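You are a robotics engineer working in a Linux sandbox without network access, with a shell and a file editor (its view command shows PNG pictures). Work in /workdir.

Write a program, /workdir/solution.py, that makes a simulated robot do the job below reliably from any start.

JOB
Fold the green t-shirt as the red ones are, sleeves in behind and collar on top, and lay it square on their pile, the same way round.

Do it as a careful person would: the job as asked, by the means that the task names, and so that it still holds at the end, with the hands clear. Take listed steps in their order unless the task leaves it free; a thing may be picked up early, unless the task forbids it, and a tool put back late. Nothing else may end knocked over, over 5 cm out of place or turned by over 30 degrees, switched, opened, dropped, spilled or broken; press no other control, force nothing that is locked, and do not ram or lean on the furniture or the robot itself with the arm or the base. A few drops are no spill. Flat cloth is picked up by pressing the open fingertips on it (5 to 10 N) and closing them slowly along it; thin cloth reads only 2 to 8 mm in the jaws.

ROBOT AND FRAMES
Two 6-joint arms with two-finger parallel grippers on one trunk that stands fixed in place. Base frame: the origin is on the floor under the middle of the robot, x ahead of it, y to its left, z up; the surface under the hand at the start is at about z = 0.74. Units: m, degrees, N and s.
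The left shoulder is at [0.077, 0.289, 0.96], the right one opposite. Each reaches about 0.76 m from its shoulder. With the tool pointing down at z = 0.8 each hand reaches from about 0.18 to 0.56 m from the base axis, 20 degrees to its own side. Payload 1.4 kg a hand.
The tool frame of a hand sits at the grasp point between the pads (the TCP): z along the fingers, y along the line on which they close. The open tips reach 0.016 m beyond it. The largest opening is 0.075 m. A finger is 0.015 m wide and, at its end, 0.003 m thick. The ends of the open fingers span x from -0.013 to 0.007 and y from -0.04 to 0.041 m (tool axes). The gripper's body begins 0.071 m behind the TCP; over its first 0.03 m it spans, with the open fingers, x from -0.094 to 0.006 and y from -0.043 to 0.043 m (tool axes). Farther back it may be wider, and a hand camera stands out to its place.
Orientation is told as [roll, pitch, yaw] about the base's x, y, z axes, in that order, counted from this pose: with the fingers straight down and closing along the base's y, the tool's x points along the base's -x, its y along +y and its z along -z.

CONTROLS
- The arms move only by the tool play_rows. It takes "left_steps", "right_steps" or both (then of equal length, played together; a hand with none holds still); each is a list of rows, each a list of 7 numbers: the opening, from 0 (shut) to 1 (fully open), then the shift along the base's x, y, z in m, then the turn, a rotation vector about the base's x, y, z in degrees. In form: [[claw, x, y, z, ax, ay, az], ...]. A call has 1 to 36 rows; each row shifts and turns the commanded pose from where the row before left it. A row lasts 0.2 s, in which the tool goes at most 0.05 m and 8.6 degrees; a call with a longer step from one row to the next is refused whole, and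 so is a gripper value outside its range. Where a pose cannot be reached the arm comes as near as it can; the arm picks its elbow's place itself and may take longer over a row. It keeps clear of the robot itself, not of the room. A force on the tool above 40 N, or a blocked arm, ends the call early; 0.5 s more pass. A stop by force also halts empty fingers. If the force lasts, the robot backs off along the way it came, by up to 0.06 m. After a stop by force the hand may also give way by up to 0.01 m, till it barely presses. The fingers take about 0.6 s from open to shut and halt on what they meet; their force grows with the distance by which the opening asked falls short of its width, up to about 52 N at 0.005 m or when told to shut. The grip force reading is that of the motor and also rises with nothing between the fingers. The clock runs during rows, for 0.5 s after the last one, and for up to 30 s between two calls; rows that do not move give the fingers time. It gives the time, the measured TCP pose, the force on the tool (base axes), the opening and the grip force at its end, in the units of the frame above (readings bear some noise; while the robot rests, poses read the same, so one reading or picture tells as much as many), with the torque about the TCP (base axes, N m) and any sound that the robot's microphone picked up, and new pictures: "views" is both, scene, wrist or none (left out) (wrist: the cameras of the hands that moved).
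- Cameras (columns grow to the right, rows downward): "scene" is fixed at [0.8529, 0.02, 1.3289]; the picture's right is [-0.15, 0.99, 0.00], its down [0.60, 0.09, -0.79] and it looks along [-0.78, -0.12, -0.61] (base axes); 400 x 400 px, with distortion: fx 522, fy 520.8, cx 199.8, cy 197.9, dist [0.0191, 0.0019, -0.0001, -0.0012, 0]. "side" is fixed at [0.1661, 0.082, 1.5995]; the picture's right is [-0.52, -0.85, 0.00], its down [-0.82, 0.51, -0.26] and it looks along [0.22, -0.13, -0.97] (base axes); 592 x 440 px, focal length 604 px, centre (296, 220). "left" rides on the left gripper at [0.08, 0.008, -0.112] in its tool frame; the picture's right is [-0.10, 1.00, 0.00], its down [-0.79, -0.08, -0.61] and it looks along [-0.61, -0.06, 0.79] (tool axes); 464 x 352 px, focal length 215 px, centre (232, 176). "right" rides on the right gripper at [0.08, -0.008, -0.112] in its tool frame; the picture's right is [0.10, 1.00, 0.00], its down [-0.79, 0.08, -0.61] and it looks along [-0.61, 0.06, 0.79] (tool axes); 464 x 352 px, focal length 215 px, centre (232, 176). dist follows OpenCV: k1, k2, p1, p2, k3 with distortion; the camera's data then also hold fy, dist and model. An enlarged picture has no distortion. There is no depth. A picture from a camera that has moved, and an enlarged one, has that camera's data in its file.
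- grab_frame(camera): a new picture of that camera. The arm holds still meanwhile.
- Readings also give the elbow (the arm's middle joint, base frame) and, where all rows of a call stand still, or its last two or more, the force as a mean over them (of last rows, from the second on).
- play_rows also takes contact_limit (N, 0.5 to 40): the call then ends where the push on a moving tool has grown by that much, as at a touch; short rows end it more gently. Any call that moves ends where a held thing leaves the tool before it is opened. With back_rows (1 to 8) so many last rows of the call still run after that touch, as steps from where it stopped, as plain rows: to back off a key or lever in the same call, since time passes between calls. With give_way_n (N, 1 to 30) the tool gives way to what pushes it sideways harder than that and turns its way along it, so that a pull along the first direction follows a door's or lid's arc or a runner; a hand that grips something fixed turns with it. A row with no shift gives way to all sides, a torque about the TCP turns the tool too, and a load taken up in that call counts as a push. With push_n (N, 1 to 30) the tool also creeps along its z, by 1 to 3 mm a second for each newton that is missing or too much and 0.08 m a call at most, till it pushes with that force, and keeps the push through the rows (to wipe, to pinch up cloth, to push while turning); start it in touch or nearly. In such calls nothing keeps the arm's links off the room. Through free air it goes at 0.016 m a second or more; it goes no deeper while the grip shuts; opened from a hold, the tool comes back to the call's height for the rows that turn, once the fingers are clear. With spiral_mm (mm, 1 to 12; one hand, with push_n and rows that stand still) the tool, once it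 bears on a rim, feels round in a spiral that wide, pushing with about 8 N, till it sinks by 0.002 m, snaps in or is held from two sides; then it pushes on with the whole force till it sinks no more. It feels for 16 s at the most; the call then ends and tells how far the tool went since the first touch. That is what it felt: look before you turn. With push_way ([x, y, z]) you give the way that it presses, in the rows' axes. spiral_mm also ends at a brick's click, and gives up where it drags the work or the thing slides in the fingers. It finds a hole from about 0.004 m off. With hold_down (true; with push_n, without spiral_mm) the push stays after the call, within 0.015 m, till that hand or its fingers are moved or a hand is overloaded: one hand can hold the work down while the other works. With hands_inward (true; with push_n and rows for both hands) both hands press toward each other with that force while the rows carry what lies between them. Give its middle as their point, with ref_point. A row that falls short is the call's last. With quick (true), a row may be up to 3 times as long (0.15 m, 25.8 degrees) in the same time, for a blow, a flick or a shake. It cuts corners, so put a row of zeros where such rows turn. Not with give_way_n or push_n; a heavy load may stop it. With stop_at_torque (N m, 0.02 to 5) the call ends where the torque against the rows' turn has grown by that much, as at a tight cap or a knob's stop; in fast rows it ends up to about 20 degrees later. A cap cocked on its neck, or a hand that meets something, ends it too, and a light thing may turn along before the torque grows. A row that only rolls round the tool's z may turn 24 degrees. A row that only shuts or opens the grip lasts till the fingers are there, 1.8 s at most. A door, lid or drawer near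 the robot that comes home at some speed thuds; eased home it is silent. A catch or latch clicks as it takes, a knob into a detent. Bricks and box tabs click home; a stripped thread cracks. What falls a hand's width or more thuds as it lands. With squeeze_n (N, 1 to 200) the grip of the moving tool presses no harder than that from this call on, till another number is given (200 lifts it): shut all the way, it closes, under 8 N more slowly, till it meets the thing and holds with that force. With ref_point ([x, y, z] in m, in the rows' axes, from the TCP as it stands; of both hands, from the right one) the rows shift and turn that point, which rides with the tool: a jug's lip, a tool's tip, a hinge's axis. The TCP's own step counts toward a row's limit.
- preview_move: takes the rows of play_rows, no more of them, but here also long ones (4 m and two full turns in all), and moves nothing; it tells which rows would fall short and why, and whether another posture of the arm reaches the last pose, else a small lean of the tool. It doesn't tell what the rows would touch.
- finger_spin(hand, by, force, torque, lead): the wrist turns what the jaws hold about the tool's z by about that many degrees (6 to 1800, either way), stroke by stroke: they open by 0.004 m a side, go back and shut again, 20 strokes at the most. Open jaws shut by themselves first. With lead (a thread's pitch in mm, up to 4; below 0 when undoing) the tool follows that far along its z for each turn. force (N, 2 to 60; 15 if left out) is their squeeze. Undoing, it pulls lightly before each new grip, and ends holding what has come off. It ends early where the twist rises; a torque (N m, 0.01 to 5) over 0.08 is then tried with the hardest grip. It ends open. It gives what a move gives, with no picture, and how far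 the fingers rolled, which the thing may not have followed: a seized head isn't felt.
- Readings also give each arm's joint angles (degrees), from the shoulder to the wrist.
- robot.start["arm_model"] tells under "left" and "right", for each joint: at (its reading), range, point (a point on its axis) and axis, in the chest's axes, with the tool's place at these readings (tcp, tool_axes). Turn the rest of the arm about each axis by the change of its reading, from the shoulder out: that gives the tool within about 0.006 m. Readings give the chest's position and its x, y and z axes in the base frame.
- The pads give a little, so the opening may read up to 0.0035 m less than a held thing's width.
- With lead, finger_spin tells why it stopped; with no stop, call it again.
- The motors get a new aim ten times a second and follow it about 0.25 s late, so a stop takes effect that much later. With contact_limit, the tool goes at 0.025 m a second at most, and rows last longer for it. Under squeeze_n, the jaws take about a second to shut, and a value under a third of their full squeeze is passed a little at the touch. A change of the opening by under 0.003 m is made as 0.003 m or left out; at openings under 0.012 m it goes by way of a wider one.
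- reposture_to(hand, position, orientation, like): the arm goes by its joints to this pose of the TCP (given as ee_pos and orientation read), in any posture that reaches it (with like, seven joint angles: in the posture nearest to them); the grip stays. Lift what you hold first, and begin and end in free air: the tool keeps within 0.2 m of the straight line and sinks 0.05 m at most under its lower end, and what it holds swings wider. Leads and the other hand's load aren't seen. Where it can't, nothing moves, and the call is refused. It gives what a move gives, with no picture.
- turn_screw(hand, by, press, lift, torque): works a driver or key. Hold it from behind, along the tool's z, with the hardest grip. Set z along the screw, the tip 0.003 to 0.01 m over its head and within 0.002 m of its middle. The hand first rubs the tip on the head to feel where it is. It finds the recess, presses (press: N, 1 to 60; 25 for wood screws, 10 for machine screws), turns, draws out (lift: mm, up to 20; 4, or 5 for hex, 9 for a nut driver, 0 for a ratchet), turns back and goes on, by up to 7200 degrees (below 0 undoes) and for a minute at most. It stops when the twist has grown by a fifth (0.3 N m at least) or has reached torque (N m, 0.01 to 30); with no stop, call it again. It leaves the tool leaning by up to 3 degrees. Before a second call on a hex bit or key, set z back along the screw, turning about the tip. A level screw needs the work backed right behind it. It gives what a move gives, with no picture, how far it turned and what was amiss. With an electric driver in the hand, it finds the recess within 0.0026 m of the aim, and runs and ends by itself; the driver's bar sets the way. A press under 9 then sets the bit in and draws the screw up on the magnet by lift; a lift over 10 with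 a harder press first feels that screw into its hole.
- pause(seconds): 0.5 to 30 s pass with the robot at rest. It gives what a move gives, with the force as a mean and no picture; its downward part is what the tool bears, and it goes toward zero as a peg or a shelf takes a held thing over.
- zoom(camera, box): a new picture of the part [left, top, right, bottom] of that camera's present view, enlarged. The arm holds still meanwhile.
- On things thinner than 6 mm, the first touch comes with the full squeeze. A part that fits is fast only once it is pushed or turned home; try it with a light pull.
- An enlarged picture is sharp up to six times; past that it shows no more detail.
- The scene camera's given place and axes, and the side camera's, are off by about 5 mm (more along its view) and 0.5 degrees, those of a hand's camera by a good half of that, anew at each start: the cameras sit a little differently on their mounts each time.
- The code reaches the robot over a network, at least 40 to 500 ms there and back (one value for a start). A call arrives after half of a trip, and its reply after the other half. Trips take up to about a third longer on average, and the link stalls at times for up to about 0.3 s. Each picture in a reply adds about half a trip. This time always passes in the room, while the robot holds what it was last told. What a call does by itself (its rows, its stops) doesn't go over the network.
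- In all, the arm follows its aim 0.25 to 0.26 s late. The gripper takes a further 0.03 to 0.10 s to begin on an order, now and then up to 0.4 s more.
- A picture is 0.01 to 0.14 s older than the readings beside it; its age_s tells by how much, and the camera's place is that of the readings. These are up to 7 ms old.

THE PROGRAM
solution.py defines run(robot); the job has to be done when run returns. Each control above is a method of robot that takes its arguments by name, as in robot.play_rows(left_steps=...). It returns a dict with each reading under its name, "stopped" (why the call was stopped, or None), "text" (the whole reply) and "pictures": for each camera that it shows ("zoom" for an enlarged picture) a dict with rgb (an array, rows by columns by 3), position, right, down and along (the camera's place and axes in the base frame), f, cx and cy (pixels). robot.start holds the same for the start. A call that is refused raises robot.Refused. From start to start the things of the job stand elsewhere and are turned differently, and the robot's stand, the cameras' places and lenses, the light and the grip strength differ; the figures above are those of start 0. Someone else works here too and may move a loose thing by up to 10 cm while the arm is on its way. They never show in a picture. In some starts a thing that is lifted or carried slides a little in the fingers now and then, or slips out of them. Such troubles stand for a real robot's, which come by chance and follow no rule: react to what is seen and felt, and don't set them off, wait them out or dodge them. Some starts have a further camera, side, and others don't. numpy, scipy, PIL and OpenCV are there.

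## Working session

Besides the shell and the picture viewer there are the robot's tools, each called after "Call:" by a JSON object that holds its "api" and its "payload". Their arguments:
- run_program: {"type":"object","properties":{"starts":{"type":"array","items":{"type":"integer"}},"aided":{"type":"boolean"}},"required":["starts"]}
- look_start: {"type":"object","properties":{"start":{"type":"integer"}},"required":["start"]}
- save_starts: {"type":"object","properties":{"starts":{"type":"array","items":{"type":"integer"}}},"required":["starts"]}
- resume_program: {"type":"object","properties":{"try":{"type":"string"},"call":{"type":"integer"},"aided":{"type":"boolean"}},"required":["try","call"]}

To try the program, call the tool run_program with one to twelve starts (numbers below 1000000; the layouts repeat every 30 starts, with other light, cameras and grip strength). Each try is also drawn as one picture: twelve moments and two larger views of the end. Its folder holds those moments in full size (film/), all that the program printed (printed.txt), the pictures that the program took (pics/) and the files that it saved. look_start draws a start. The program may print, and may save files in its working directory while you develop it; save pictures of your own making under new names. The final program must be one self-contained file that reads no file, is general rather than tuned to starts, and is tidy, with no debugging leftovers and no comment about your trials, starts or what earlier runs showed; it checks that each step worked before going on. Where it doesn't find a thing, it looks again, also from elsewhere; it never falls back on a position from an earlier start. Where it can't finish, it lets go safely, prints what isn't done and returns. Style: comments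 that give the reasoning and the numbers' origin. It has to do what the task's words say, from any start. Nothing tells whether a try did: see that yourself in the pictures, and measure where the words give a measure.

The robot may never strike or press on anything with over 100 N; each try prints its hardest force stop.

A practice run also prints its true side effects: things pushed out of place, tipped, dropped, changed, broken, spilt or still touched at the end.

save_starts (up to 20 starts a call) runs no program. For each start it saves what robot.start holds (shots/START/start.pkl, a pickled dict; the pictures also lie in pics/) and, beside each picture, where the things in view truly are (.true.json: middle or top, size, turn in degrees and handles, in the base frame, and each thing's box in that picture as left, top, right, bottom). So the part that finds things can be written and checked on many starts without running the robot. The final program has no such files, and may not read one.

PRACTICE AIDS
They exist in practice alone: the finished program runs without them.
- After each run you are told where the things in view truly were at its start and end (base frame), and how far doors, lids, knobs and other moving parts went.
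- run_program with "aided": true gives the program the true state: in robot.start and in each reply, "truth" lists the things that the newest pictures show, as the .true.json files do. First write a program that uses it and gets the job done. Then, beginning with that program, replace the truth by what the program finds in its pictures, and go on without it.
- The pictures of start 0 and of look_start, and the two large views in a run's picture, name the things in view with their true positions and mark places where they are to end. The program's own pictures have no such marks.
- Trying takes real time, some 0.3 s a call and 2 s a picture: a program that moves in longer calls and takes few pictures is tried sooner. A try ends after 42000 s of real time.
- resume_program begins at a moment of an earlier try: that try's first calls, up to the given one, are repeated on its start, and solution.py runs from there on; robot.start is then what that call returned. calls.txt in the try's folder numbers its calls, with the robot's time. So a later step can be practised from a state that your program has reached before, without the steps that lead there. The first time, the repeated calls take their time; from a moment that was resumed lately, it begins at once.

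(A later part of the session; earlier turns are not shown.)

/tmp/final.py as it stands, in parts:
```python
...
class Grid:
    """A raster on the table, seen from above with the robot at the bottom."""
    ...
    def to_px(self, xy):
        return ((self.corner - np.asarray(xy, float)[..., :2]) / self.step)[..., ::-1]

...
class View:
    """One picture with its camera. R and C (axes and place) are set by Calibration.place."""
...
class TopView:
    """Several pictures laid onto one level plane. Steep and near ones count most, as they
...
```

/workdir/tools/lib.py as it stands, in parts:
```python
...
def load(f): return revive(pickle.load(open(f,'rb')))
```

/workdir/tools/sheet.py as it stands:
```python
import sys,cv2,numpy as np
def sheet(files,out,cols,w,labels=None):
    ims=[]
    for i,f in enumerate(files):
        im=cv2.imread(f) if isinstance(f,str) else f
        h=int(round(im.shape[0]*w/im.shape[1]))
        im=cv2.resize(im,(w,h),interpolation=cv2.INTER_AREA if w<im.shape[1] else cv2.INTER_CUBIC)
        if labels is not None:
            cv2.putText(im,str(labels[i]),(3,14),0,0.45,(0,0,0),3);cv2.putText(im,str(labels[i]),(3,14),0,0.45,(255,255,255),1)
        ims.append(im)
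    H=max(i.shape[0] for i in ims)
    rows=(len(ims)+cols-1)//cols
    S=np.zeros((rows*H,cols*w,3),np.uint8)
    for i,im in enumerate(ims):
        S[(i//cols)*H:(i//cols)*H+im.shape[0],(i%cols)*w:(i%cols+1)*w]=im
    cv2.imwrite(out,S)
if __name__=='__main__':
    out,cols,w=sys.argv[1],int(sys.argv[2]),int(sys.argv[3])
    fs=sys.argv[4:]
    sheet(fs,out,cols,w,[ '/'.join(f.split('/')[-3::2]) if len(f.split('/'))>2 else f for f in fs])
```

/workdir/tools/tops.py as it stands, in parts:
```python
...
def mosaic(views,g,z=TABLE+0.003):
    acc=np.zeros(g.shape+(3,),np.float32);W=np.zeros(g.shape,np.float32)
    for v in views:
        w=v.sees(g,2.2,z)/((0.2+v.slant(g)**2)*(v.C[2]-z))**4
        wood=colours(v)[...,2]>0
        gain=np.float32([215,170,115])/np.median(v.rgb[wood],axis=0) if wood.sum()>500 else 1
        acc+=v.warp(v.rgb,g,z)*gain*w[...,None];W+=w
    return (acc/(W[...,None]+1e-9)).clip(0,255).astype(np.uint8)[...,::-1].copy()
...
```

View /workdir/runs/031_start308/film.png

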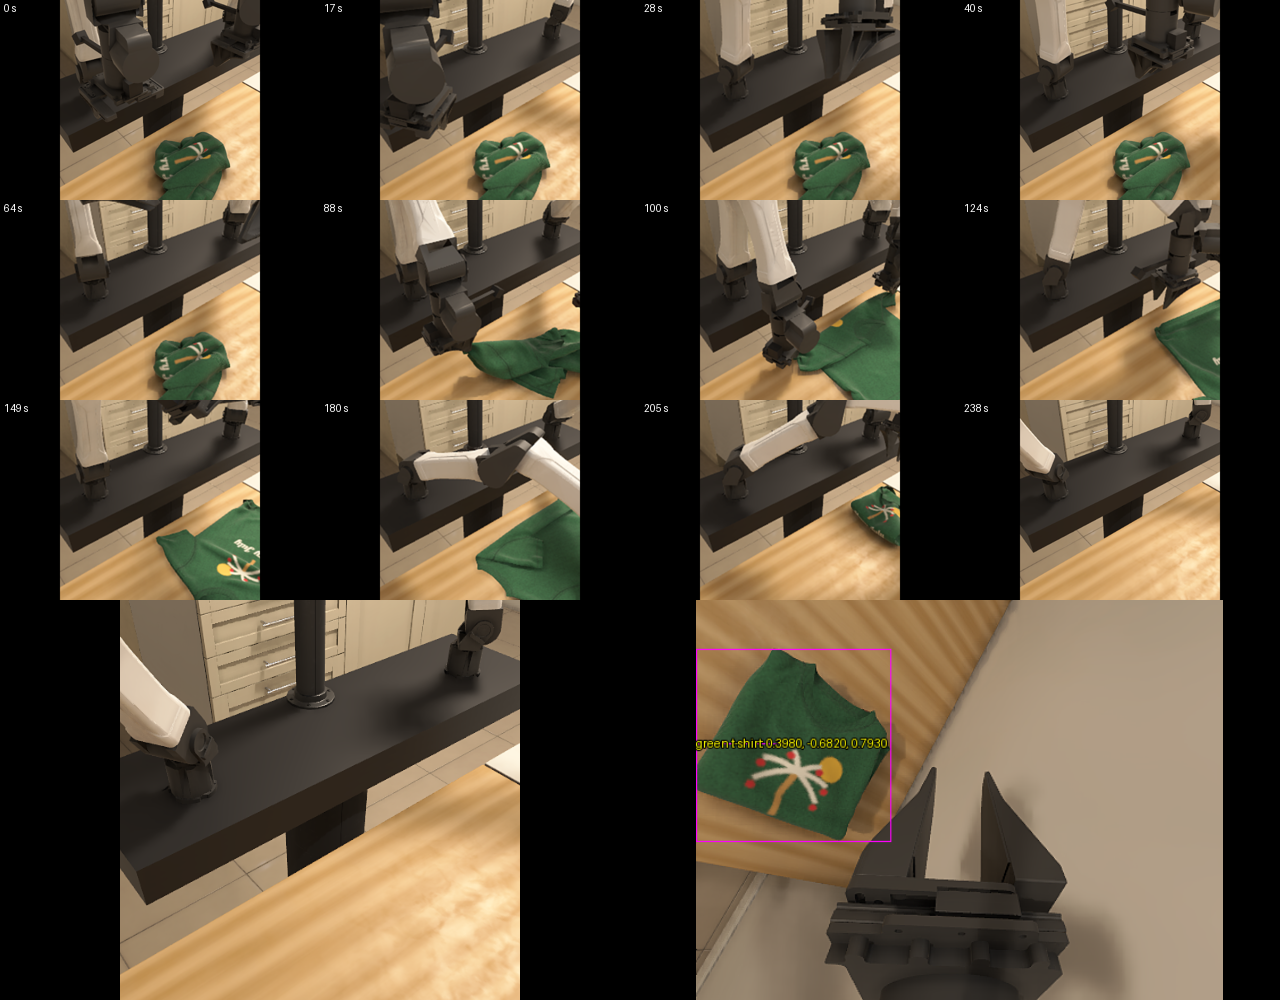

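```bash
cd /workdir; python3 -c "
from PIL import Image
import glob
for f in sorted(glob.glob('runs/031_start308/film/*'))[:2]+['runs/031_start308/film.png']: print(f,Image.open(f).size)
"; ls runs/031_start308/pics | tail -8; cat tools/tops.py; cat tools/lib.py
```

```text
runs/031_start308/film/00_0s.png (640, 400)
runs/031_start308/film/01_17s.png (640, 400)
runs/031_start308/film.png (1280, 1000)
229_right.json
229_right.png
230_right.json
230_right.png
232_right.json
232_right.png
233_right.json
233_right.png
# usage: tops.py out cols width glob...  : top-view mosaics of trace files with outline and truth
exec(open('/workdir/tools/lib.py').read())
def mosaic(views,g,z=TABLE+0.003):
    acc=np.zeros(g.shape+(3,),np.float32);W=np.zeros(g.shape,np.float32)
    for v in views:
        w=v.sees(g,2.2,z)/((0.2+v.slant(g)**2)*(v.C[2]-z))**4
        wood=colours(v)[...,2]>0
        gain=np.float32([215,170,115])/np.median(v.rgb[wood],axis=0) if wood.sum()>500 else 1
        acc+=v.warp(v.rgb,g,z)*gain*w[...,None];W+=w
    return (acc/(W[...,None]+1e-9)).clip(0,255).astype(np.uint8)[...,::-1].copy()
def draw(f,centre=None,half=(0.3,0.36),step=0.0018):
    d=load(f);views=d['views']
    o=d.get('outline')
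    if centre is None: centre=(o.max(0)+o.min(0))/2 if o is not None and len(o) else (0.42,0)
    g=Grid(centre,half,step);im=mosaic(views,g,d.get('z',TABLE+0.003));P=lambda p:tuple(np.round(g.to_px(p)).astype(int).tolist())
    for x in np.arange(0,1,0.1):
        for y in np.arange(-1,1,0.1): cv2.circle(im,P([x,y]),2 if abs(y)<1e-6 and abs(x-.4)<1e-6 else 1,(60,60,60),-1)
    if o is not None and len(o): cv2.polylines(im,[np.round(g.to_px(o)).astype(np.int32)],True,(255,255,0),1)
    t=d.get('truth')
    if t:
        for k,p in enumerate(t['own_corners']): cv2.circle(im,P(p),4,(0,0,255) if k<2 else (255,0,0),2)
        cv2.circle(im,P(t['neck']),4,(255,0,255),2)
    for h,p in d.get('tips',{}).items():
        if p[2]<0.95: cv2.drawMarker(im,P(p),(0,255,255),0,10,2)
    for poly in d.get('lines',[]): cv2.polylines(im,[np.round(g.to_px(poly)).astype(np.int32)],False,(0,255,255),1)
    for p in d.get('marks',[]): cv2.drawMarker(im,P(p),(255,255,255),1,8,1)
    return im
if __name__=='__main__':
    fs=[f for a in sys.argv[4:] for f in sorted(glob.glob(a))]
    sheet([draw(f) for f in fs],sys.argv[1],int(sys.argv[2]),int(sys.argv[3]),[f.split('start')[1].replace('tr_','')[:-4] for f in fs])
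import os,glob,pickle,sys
os.environ['OPENBLAS_NUM_THREADS']='1'
for _f in sorted(glob.glob('/workdir/src/*.py')): exec(compile(open(_f).read(),_f,'exec'))
sys.path.insert(0,'/workdir/tools')
from sheet import sheet
np.set_printoptions(precision=3,suppress=True,linewidth=200)
def log(*a): print(*a)
def trace(*a,**k): pass
def revive(v):
        d={k:revive(x) for k,x in v.items()}
        if '__cls__' in d:
            c=globals().get(d.pop('__cls__'))
            if c is None: return d
            o=c.__new__(c);o.__dict__.update(d)
            if c is Grid: o.xy=o.to_xy(np.dstack(np.meshgrid(np.arange(o.shape[1]),np.arange(o.shape[0])))).astype(np.float32)
            return o
        return d
    if isinstance(v,list): return [revive(x) for x in v]
    return v
def load(f): return revive(pickle.load(open(f,'rb')))
```

```bash
cd /workdir; cat > tools/cends.py <<'E'
# usage: cends.py RUN cols width starts... : last wrist pictures of clean runs, laid onto the pile's plane (camera as read)
exec(open('/workdir/tools/tops.py').read().split("if __name__")[0])
import json
PILES={}
def view_of(f):
    j=json.load(open(f[:-4]+'.json'));j['rgb']=cv2.imread(f)[...,::-1].copy();return View('right',j,np.zeros(6))
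ims=[];names=[]
for s in sys.argv[4:]:
    f=sorted(glob.glob(f'/workdir/runs/{sys.argv[1]}_start{s}/pics/*_right.png'),key=lambda f:int(os.path.basename(f).split('_')[0]))
    best=None
    for x in f[-4:][1::2]:
        v=view_of(x);t=TopView([v],Grid((0.45,-0.55),0.45,0.003),0.795,2.5)
        if t.area>0.02 and (best is None or t.area>best[0]*1.1): best=(t.area,v,t.outline.mean(0))
    _,v,c=best;g=Grid(c,(0.15,0.135),0.0006)
    im=mosaic([v],g,0.795);im=np.clip((im/255.)**0.75*270,0,255).astype(np.uint8)
    ims.append(im);names.append(s)
sheet(ims,'/workdir/v/a.png',int(sys.argv[2]),int(sys.argv[3]),names)
E
python3 tools/cends.py 031 5 330 308 309 311 312 313 314 315 317 318 319
```

```text
(no output)
```

View /workdir/v/a.png

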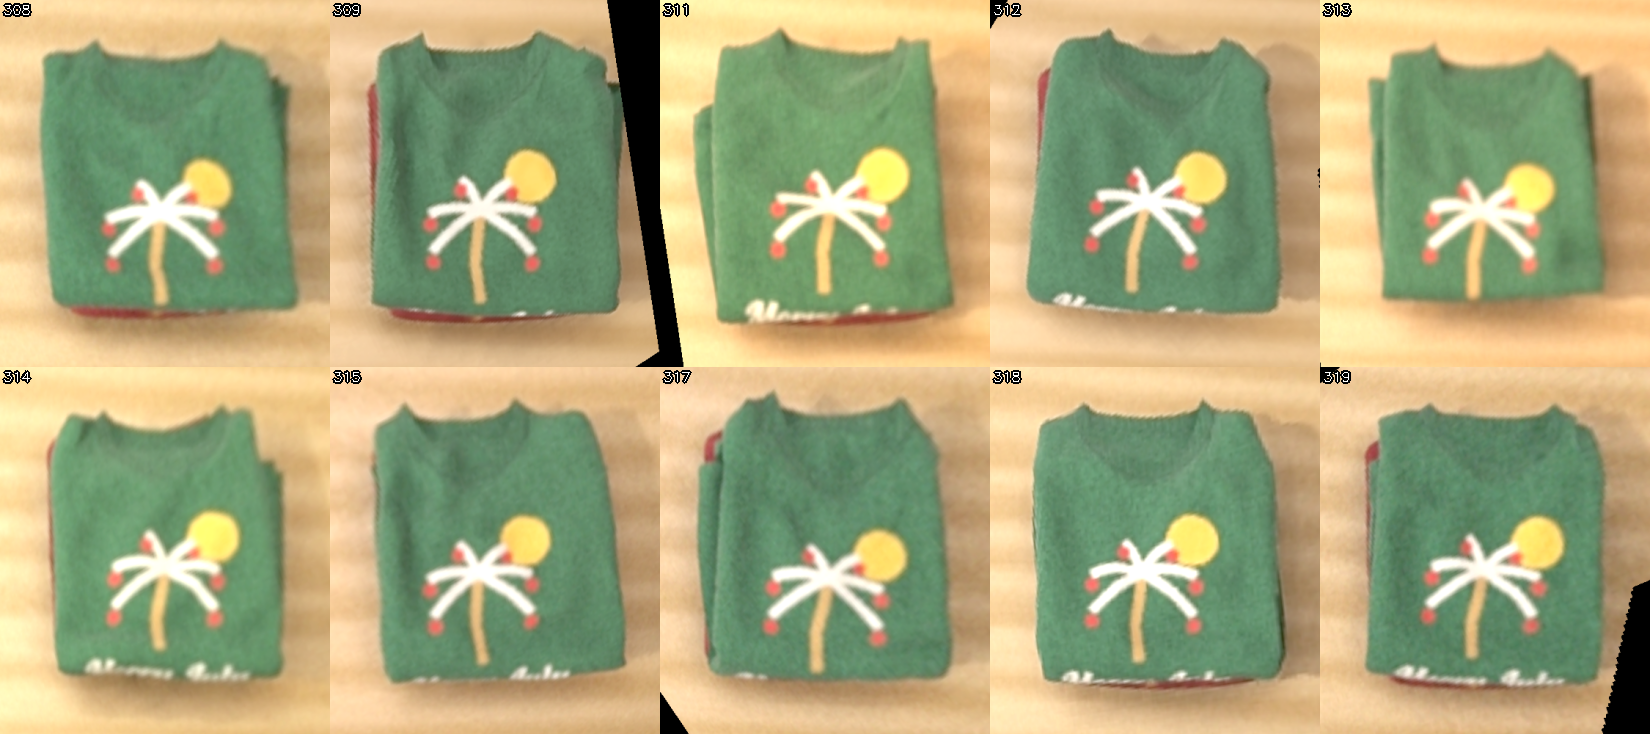

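View /workdir/runs/031_start310/film.png

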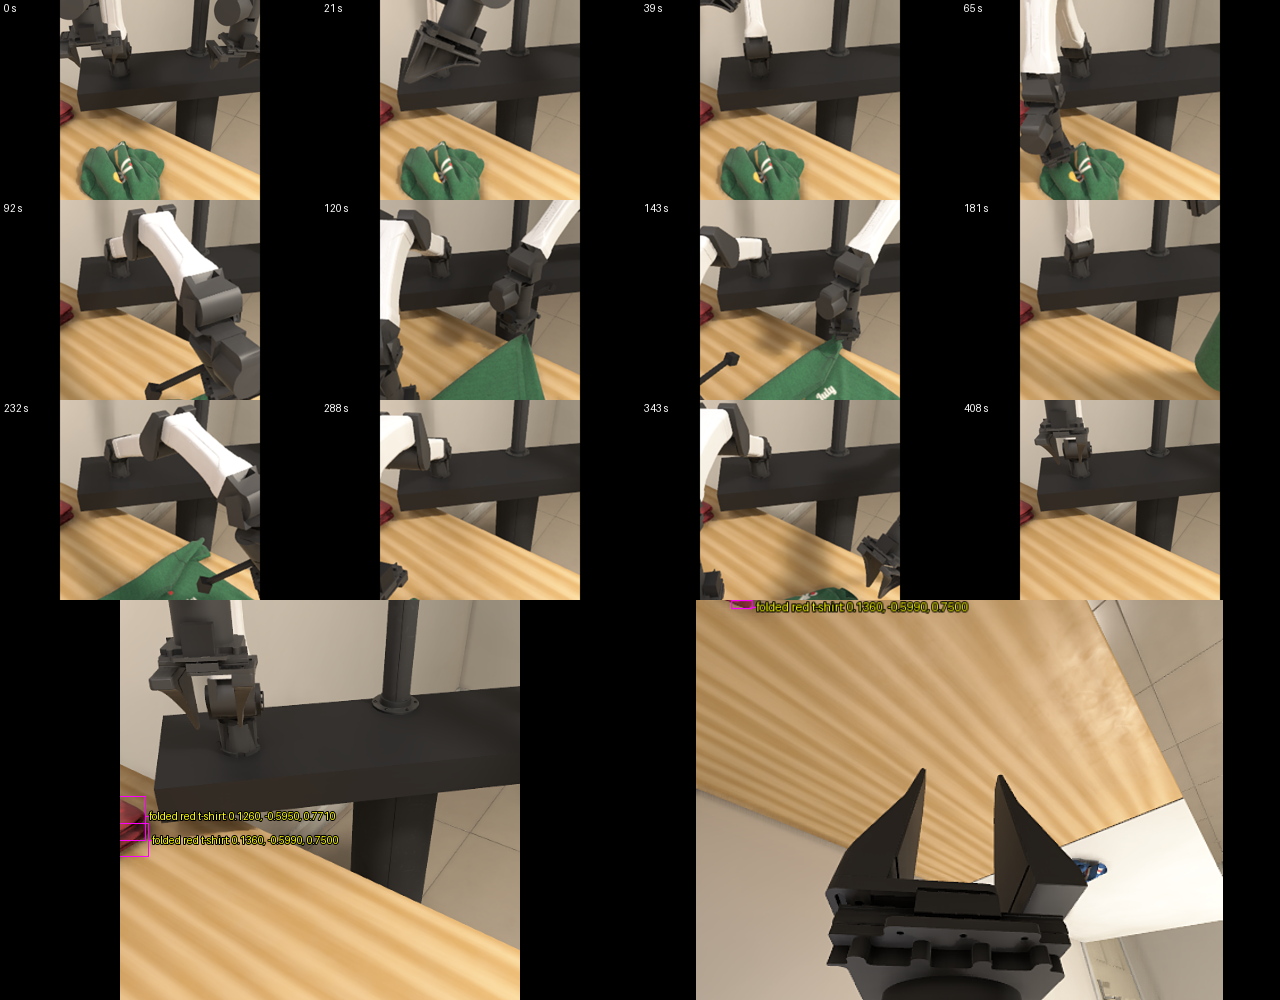

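```bash
cd /workdir; cat > tools/cseq.py <<'E'
# usage: cseq.py RUN start cols width [first last]: top views of each look in a clean run (cameras as read)
exec(open('/workdir/tools/tops.py').read().split("if __name__")[0])
import json
d=f'/workdir/runs/{sys.argv[1]}_start{sys.argv[2]}/pics/'
fs=sorted(glob.glob(d+'*_left.png')+glob.glob(d+'*_right.png'),key=lambda f:int(os.path.basename(f).split('_')[0]))
P=[]
for f in fs:
    j=json.load(open(f[:-4]+'.json'));n=int(os.path.basename(f).split('_')[0]);P.append((n,f,j))
groups=[]
for n,f,j in P:
    if groups and n-groups[-1][-1][0]==1: groups[-1].append((n,f,j))
    else: groups.append([(n,f,j)])
lo,hi=(int(x) for x in sys.argv[5:7]) if len(sys.argv)>6 else (80,9999)
C=eval(os.environ.get('C','(0.45,-0.1)'));H=eval(os.environ.get('HALF','(0.4,0.5)'))
ims=[];names=[]
for g in groups:
    if not lo<=g[0][0]<=hi: continue
    last={f.split('_')[-1]:(f,j) for n,f,j in g}
    if max(j['position'][2] for f,j in last.values())<0.975 and not os.environ.get('ALL'): continue
    vs=[View('right',dict(j,rgb=cv2.imread(f)[...,::-1].copy()),np.zeros(6)) for f,j in last.values()]
    G=Grid(C,H,0.003);im=mosaic(vs,G)
    for x in np.arange(0,1,0.1):
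        for y in np.arange(-1,1,0.1): cv2.circle(im,tuple(np.round(G.to_px([x,y])).astype(int).tolist()),2 if abs(y)<1e-6 and abs(x-.4)<1e-6 else 1,(60,60,60),-1)
    ims.append(im);names.append(str(g[0][0]))
print(len(ims));sheet(ims,'/workdir/v/a.png',int(sys.argv[3]),int(sys.argv[4]),names)
E
C="(0.45,-0.2)" HALF="(0.4,0.5)" python3 tools/cseq.py 031 310 5 330 84 330
```

```text
24
```

View /workdir/v/a.png

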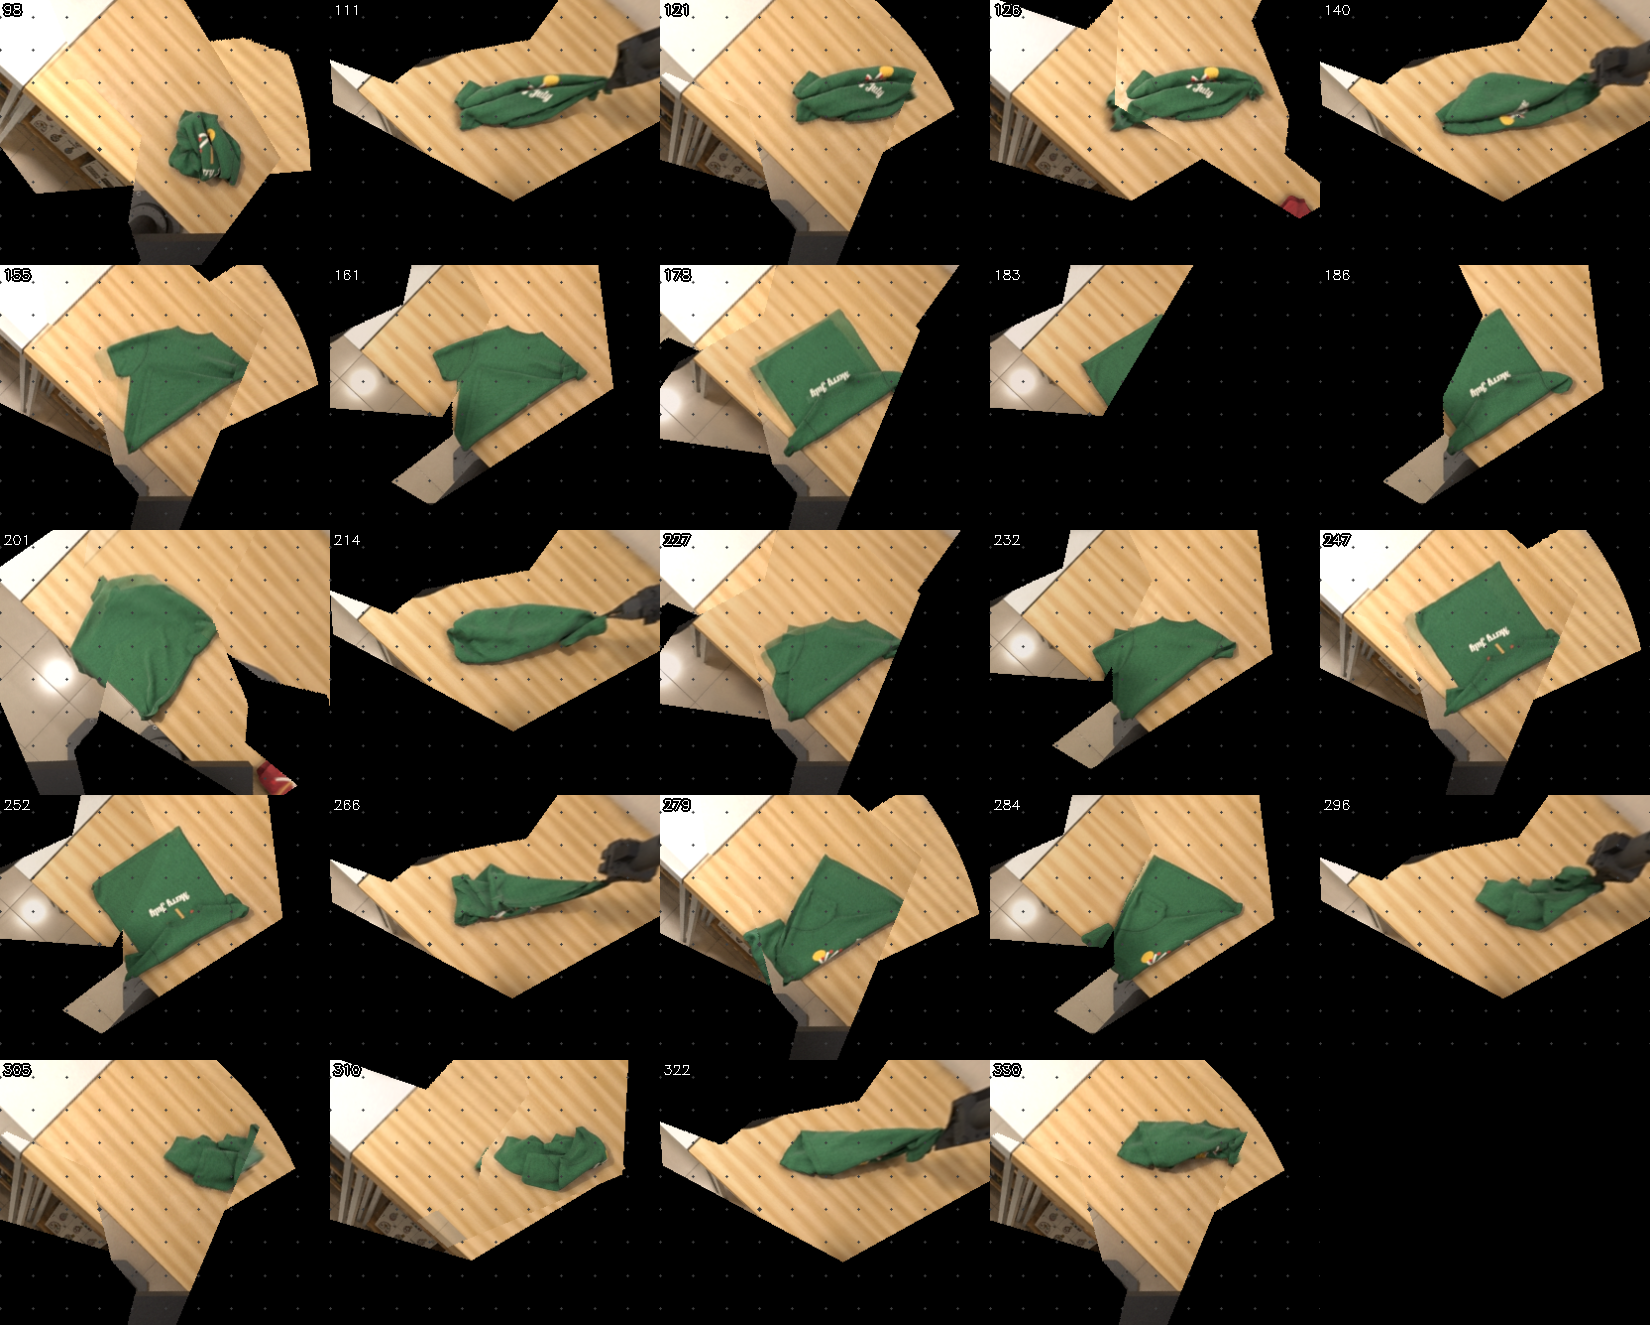

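```bash
cd /workdir; ALL=1 C="(0.45,-0.2)" HALF="(0.4,0.5)" python3 tools/cseq.py 031 310 5 300 326 400; cp v/a.png v/b.png; C="(0.48,0.22)" HALF="(0.36,0.46)" python3 tools/cseq.py 031 316 9 200 84 900; sed -n 285,372p runs/031_start310/calls.txt | grep -v grab | tr '\n' ';'
```

```text
12
76
285 305.2 s play_rows;286 308.4 s play_rows;287 310.6 s play_rows;290 312.1 s play_rows;291 313.3 s play_rows;292 314.5 s play_rows;293 315.8 s reposture_to;294 317.5 s reposture_to;295 319.9 s play_rows;300 324.0 s play_rows;305 327.5 s play_rows;308 331.4 s play_rows;309 335.2 s play_rows;310 338.4 s play_rows;311 340.6 s play_rows;314 343.1 s play_rows;317 346.9 s play_rows;318 349.6 s play_rows;319 352.9 s play_rows;320 355.0 s play_rows;321 357.3 s play_rows;326 359.5 s play_rows;331 361.2 s play_rows;336 363.0 s play_rows;337 364.2 s play_rows;338 365.6 s reposture_to;339 366.9 s reposture_to;340 369.4 s play_rows;345 371.7 s play_rows;350 373.8 s play_rows;355 375.6 s play_rows;356 376.7 s play_rows;357 378.1 s reposture_to;358 379.4 s reposture_to;359 381.9 s play_rows;364 384.2 s play_rows;369 386.3 s play_rows;
```

View /workdir/v/b.png

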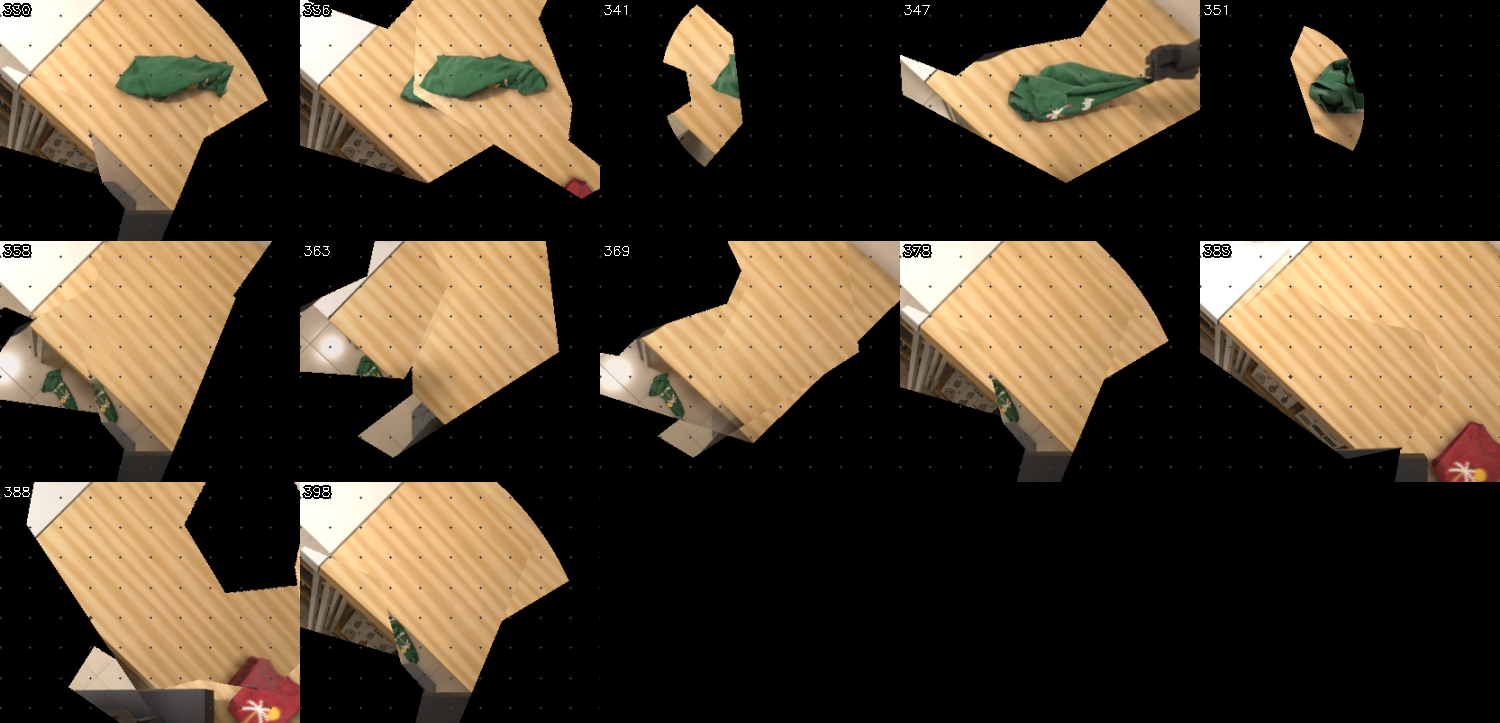

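View /workdir/v/a.png

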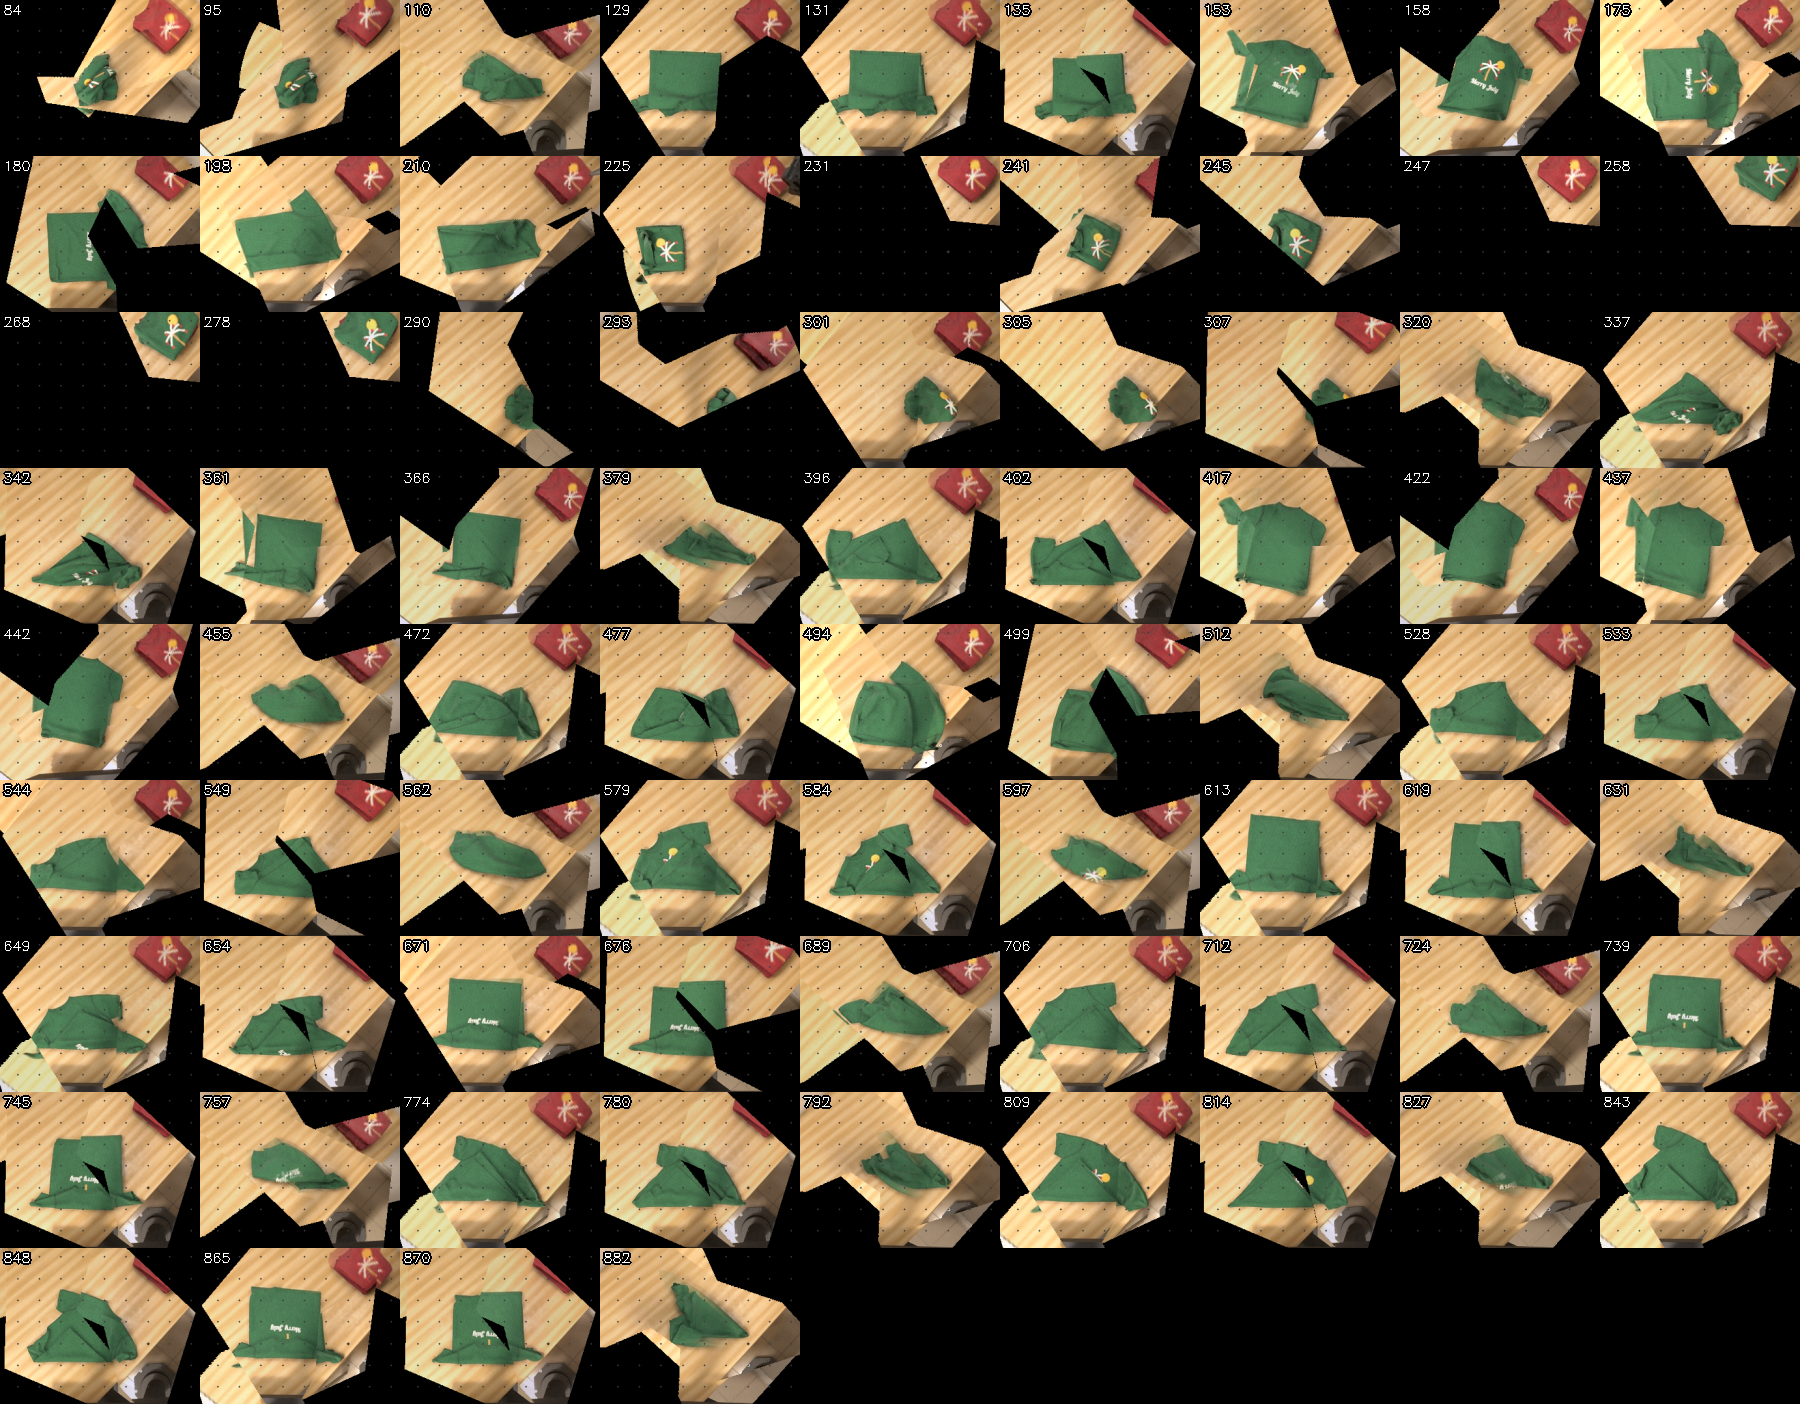

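```bash
cd /workdir; ls runs/031_start316/pics | grep png | awk -F_ '$1>=195 && $1<=282' | tr '\n' ' '; python3 - <<'E'
exec(open('/workdir/tools/tops.py').read().split("if __name__")[0])
import json
d='/workdir/runs/031_start316/pics/'
def V(n):
    f=glob.glob(d+f'{n}_*.png')[0];j=json.load(open(f[:-4]+'.json'));return View('right',dict(j,rgb=cv2.imread(f)[...,::-1].copy()),np.zeros(6))
ims=[];names=[]
for ns,c,h,z in (((199,201),(.43,.24),(.2,.26),.743),((211,213),(.43,.24),(.2,.26),.745),((226,228),(.43,.3),(.15,.195),.755),((242,244),(.43,.2),(.15,.195),.755),((259,),(.725,-.08),(.16,.208),.795),((269,),(.725,-.08),(.16,.208),.795),((279,),(.725,-.08),(.16,.208),.795),((248,),(.725,-.08),(.16,.208),.775)):
    g=Grid(c,h,0.0008);im=mosaic([V(n) for n in ns],g,z);ims.append(np.clip((im/255.)**0.75*270,0,255).astype(np.uint8));names.append(str(ns))
sheet(ims,'/workdir/v/a.png',4,400,names)
E
```

```text
198_left.png 199_left.png 200_right.png 201_right.png 203_left.png 204_left.png 210_left.png 211_left.png 212_right.png 213_right.png 216_left.png 217_left.png 218_right.png 219_right.png 225_left.png 226_left.png 227_left.png 228_right.png 229_right.png 231_right.png 232_right.png 235_left.png 236_left.png 241_left.png 242_left.png 243_right.png 245_right.png 247_right.png 248_right.png 250_right.png 251_right.png 258_right.png 259_right.png 261_right.png 262_right.png 268_right.png 269_right.png 271_right.png 272_right.png 278_right.png 279_right.png 280_right.png 281_right.png Traceback (most recent call last):
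  File "<stdin>", line 8, in <module>
  File "<stdin>", line 5, in V
IndexError: list index out of range
```

View /workdir/v/a.png

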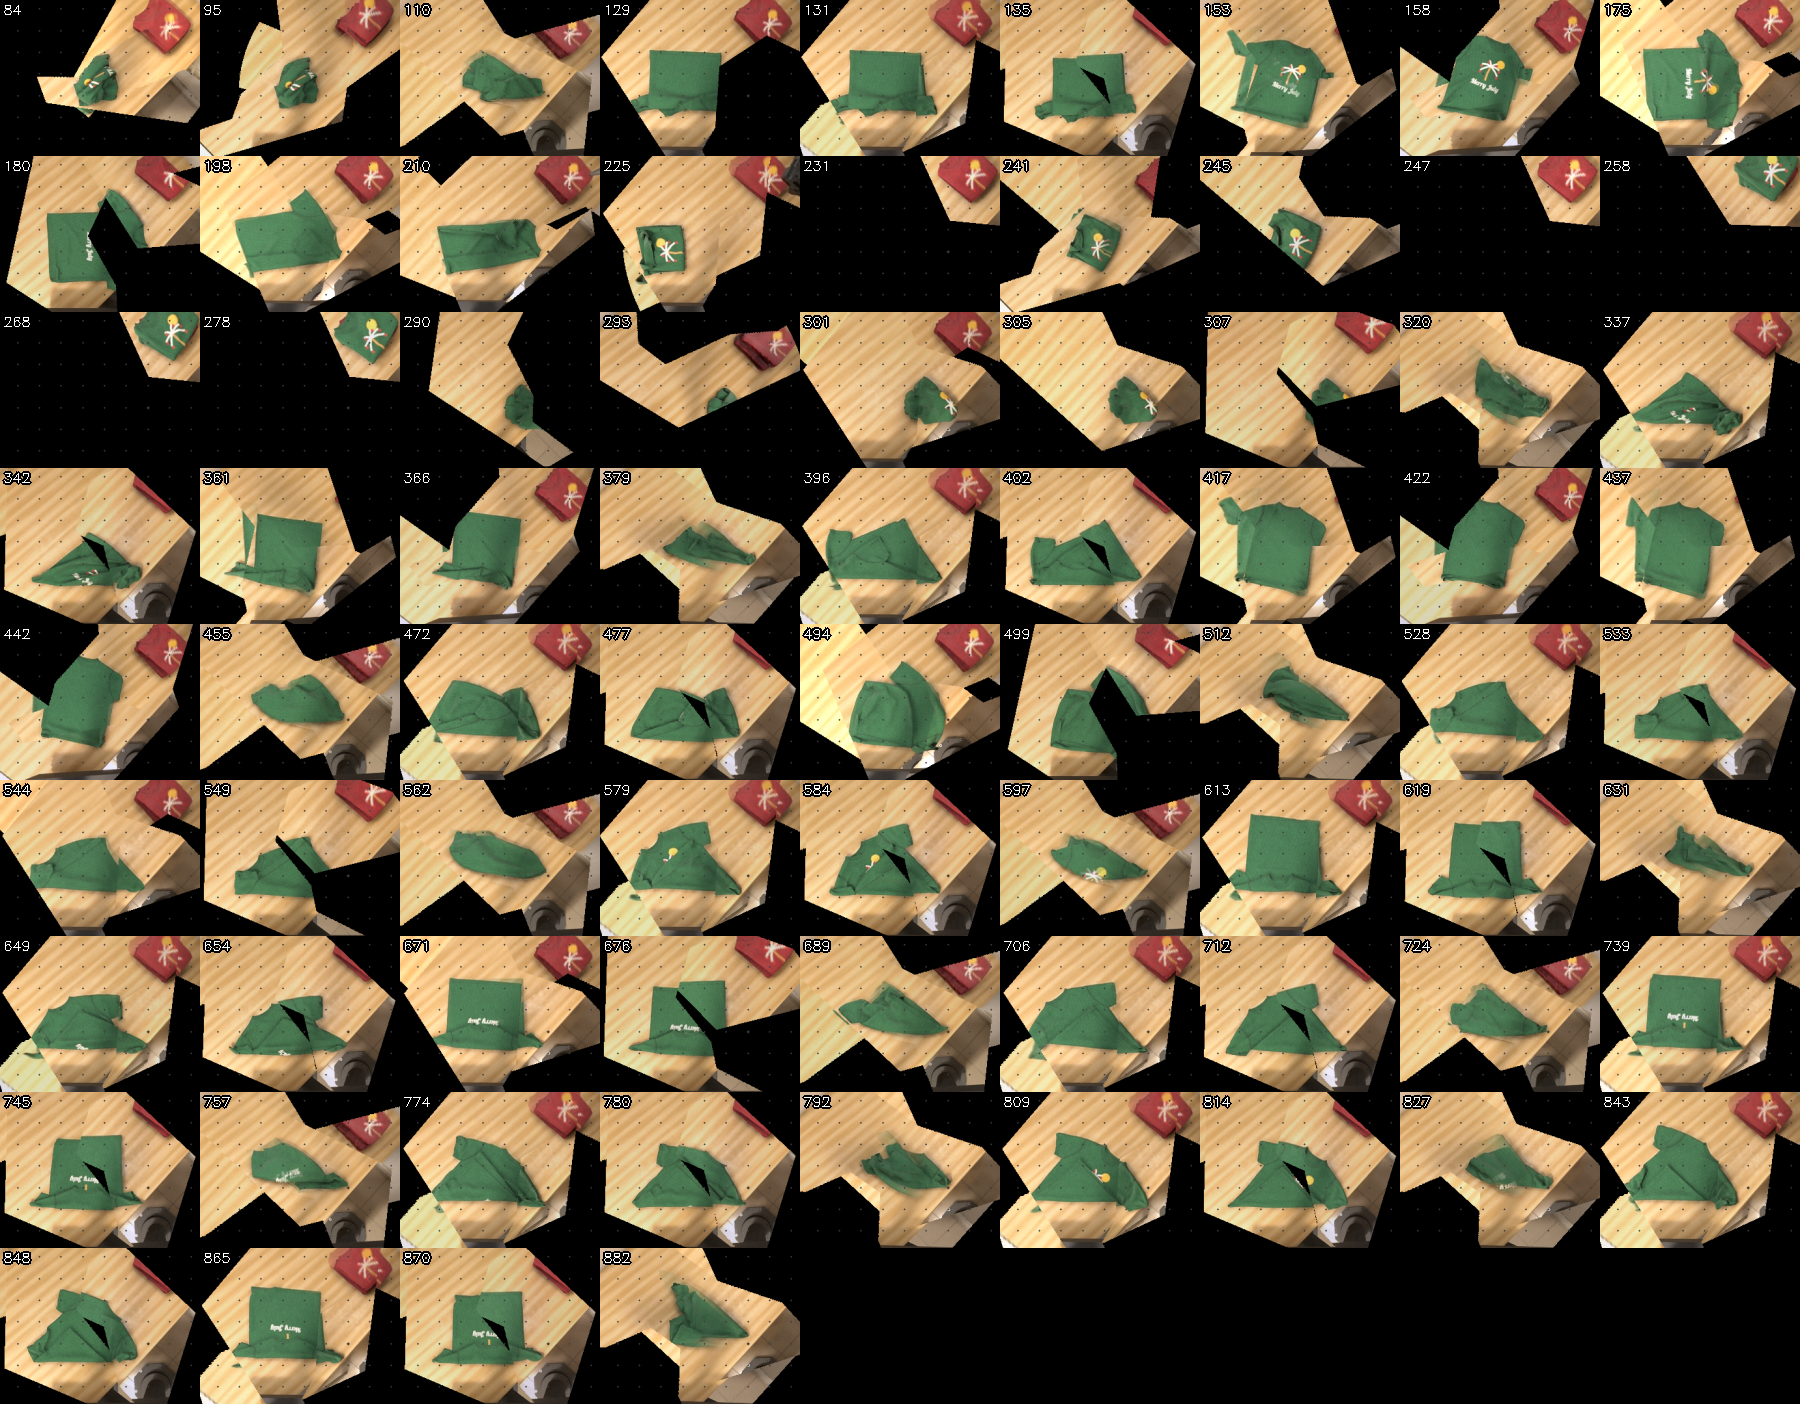

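```bash
cd /workdir; python3 - <<'E'
exec(open('/workdir/tools/tops.py').read().split("if __name__")[0])
import json
d='/workdir/runs/031_start316/pics/'
def V(n):
    f=glob.glob(d+f'{n}_*.png')[0];j=json.load(open(f[:-4]+'.json'));return View('right',dict(j,rgb=cv2.imread(f)[...,::-1].copy()),np.zeros(6))
ims=[];names=[]
for ns,c,h,z in (((199,201),(.43,.24),(.2,.26),.743),((211,213),(.43,.24),(.2,.26),.745),((227,229),(.43,.3),(.15,.195),.755),((242,245),(.43,.2),(.15,.195),.755),((259,),(.725,-.08),(.18,.234),.795),((269,),(.725,-.08),(.18,.234),.795),((279,),(.725,-.08),(.18,.234),.795),((248,),(.725,-.08),(.18,.234),.775)):
    g=Grid(c,h,0.0008);im=mosaic([V(n) for n in ns],g,z);ims.append(np.clip((im/255.)**0.75*270,0,255).astype(np.uint8));names.append(str(ns))
sheet(ims,'/workdir/v/c.png',4,380,names)
E
```

```text
(no output)
```

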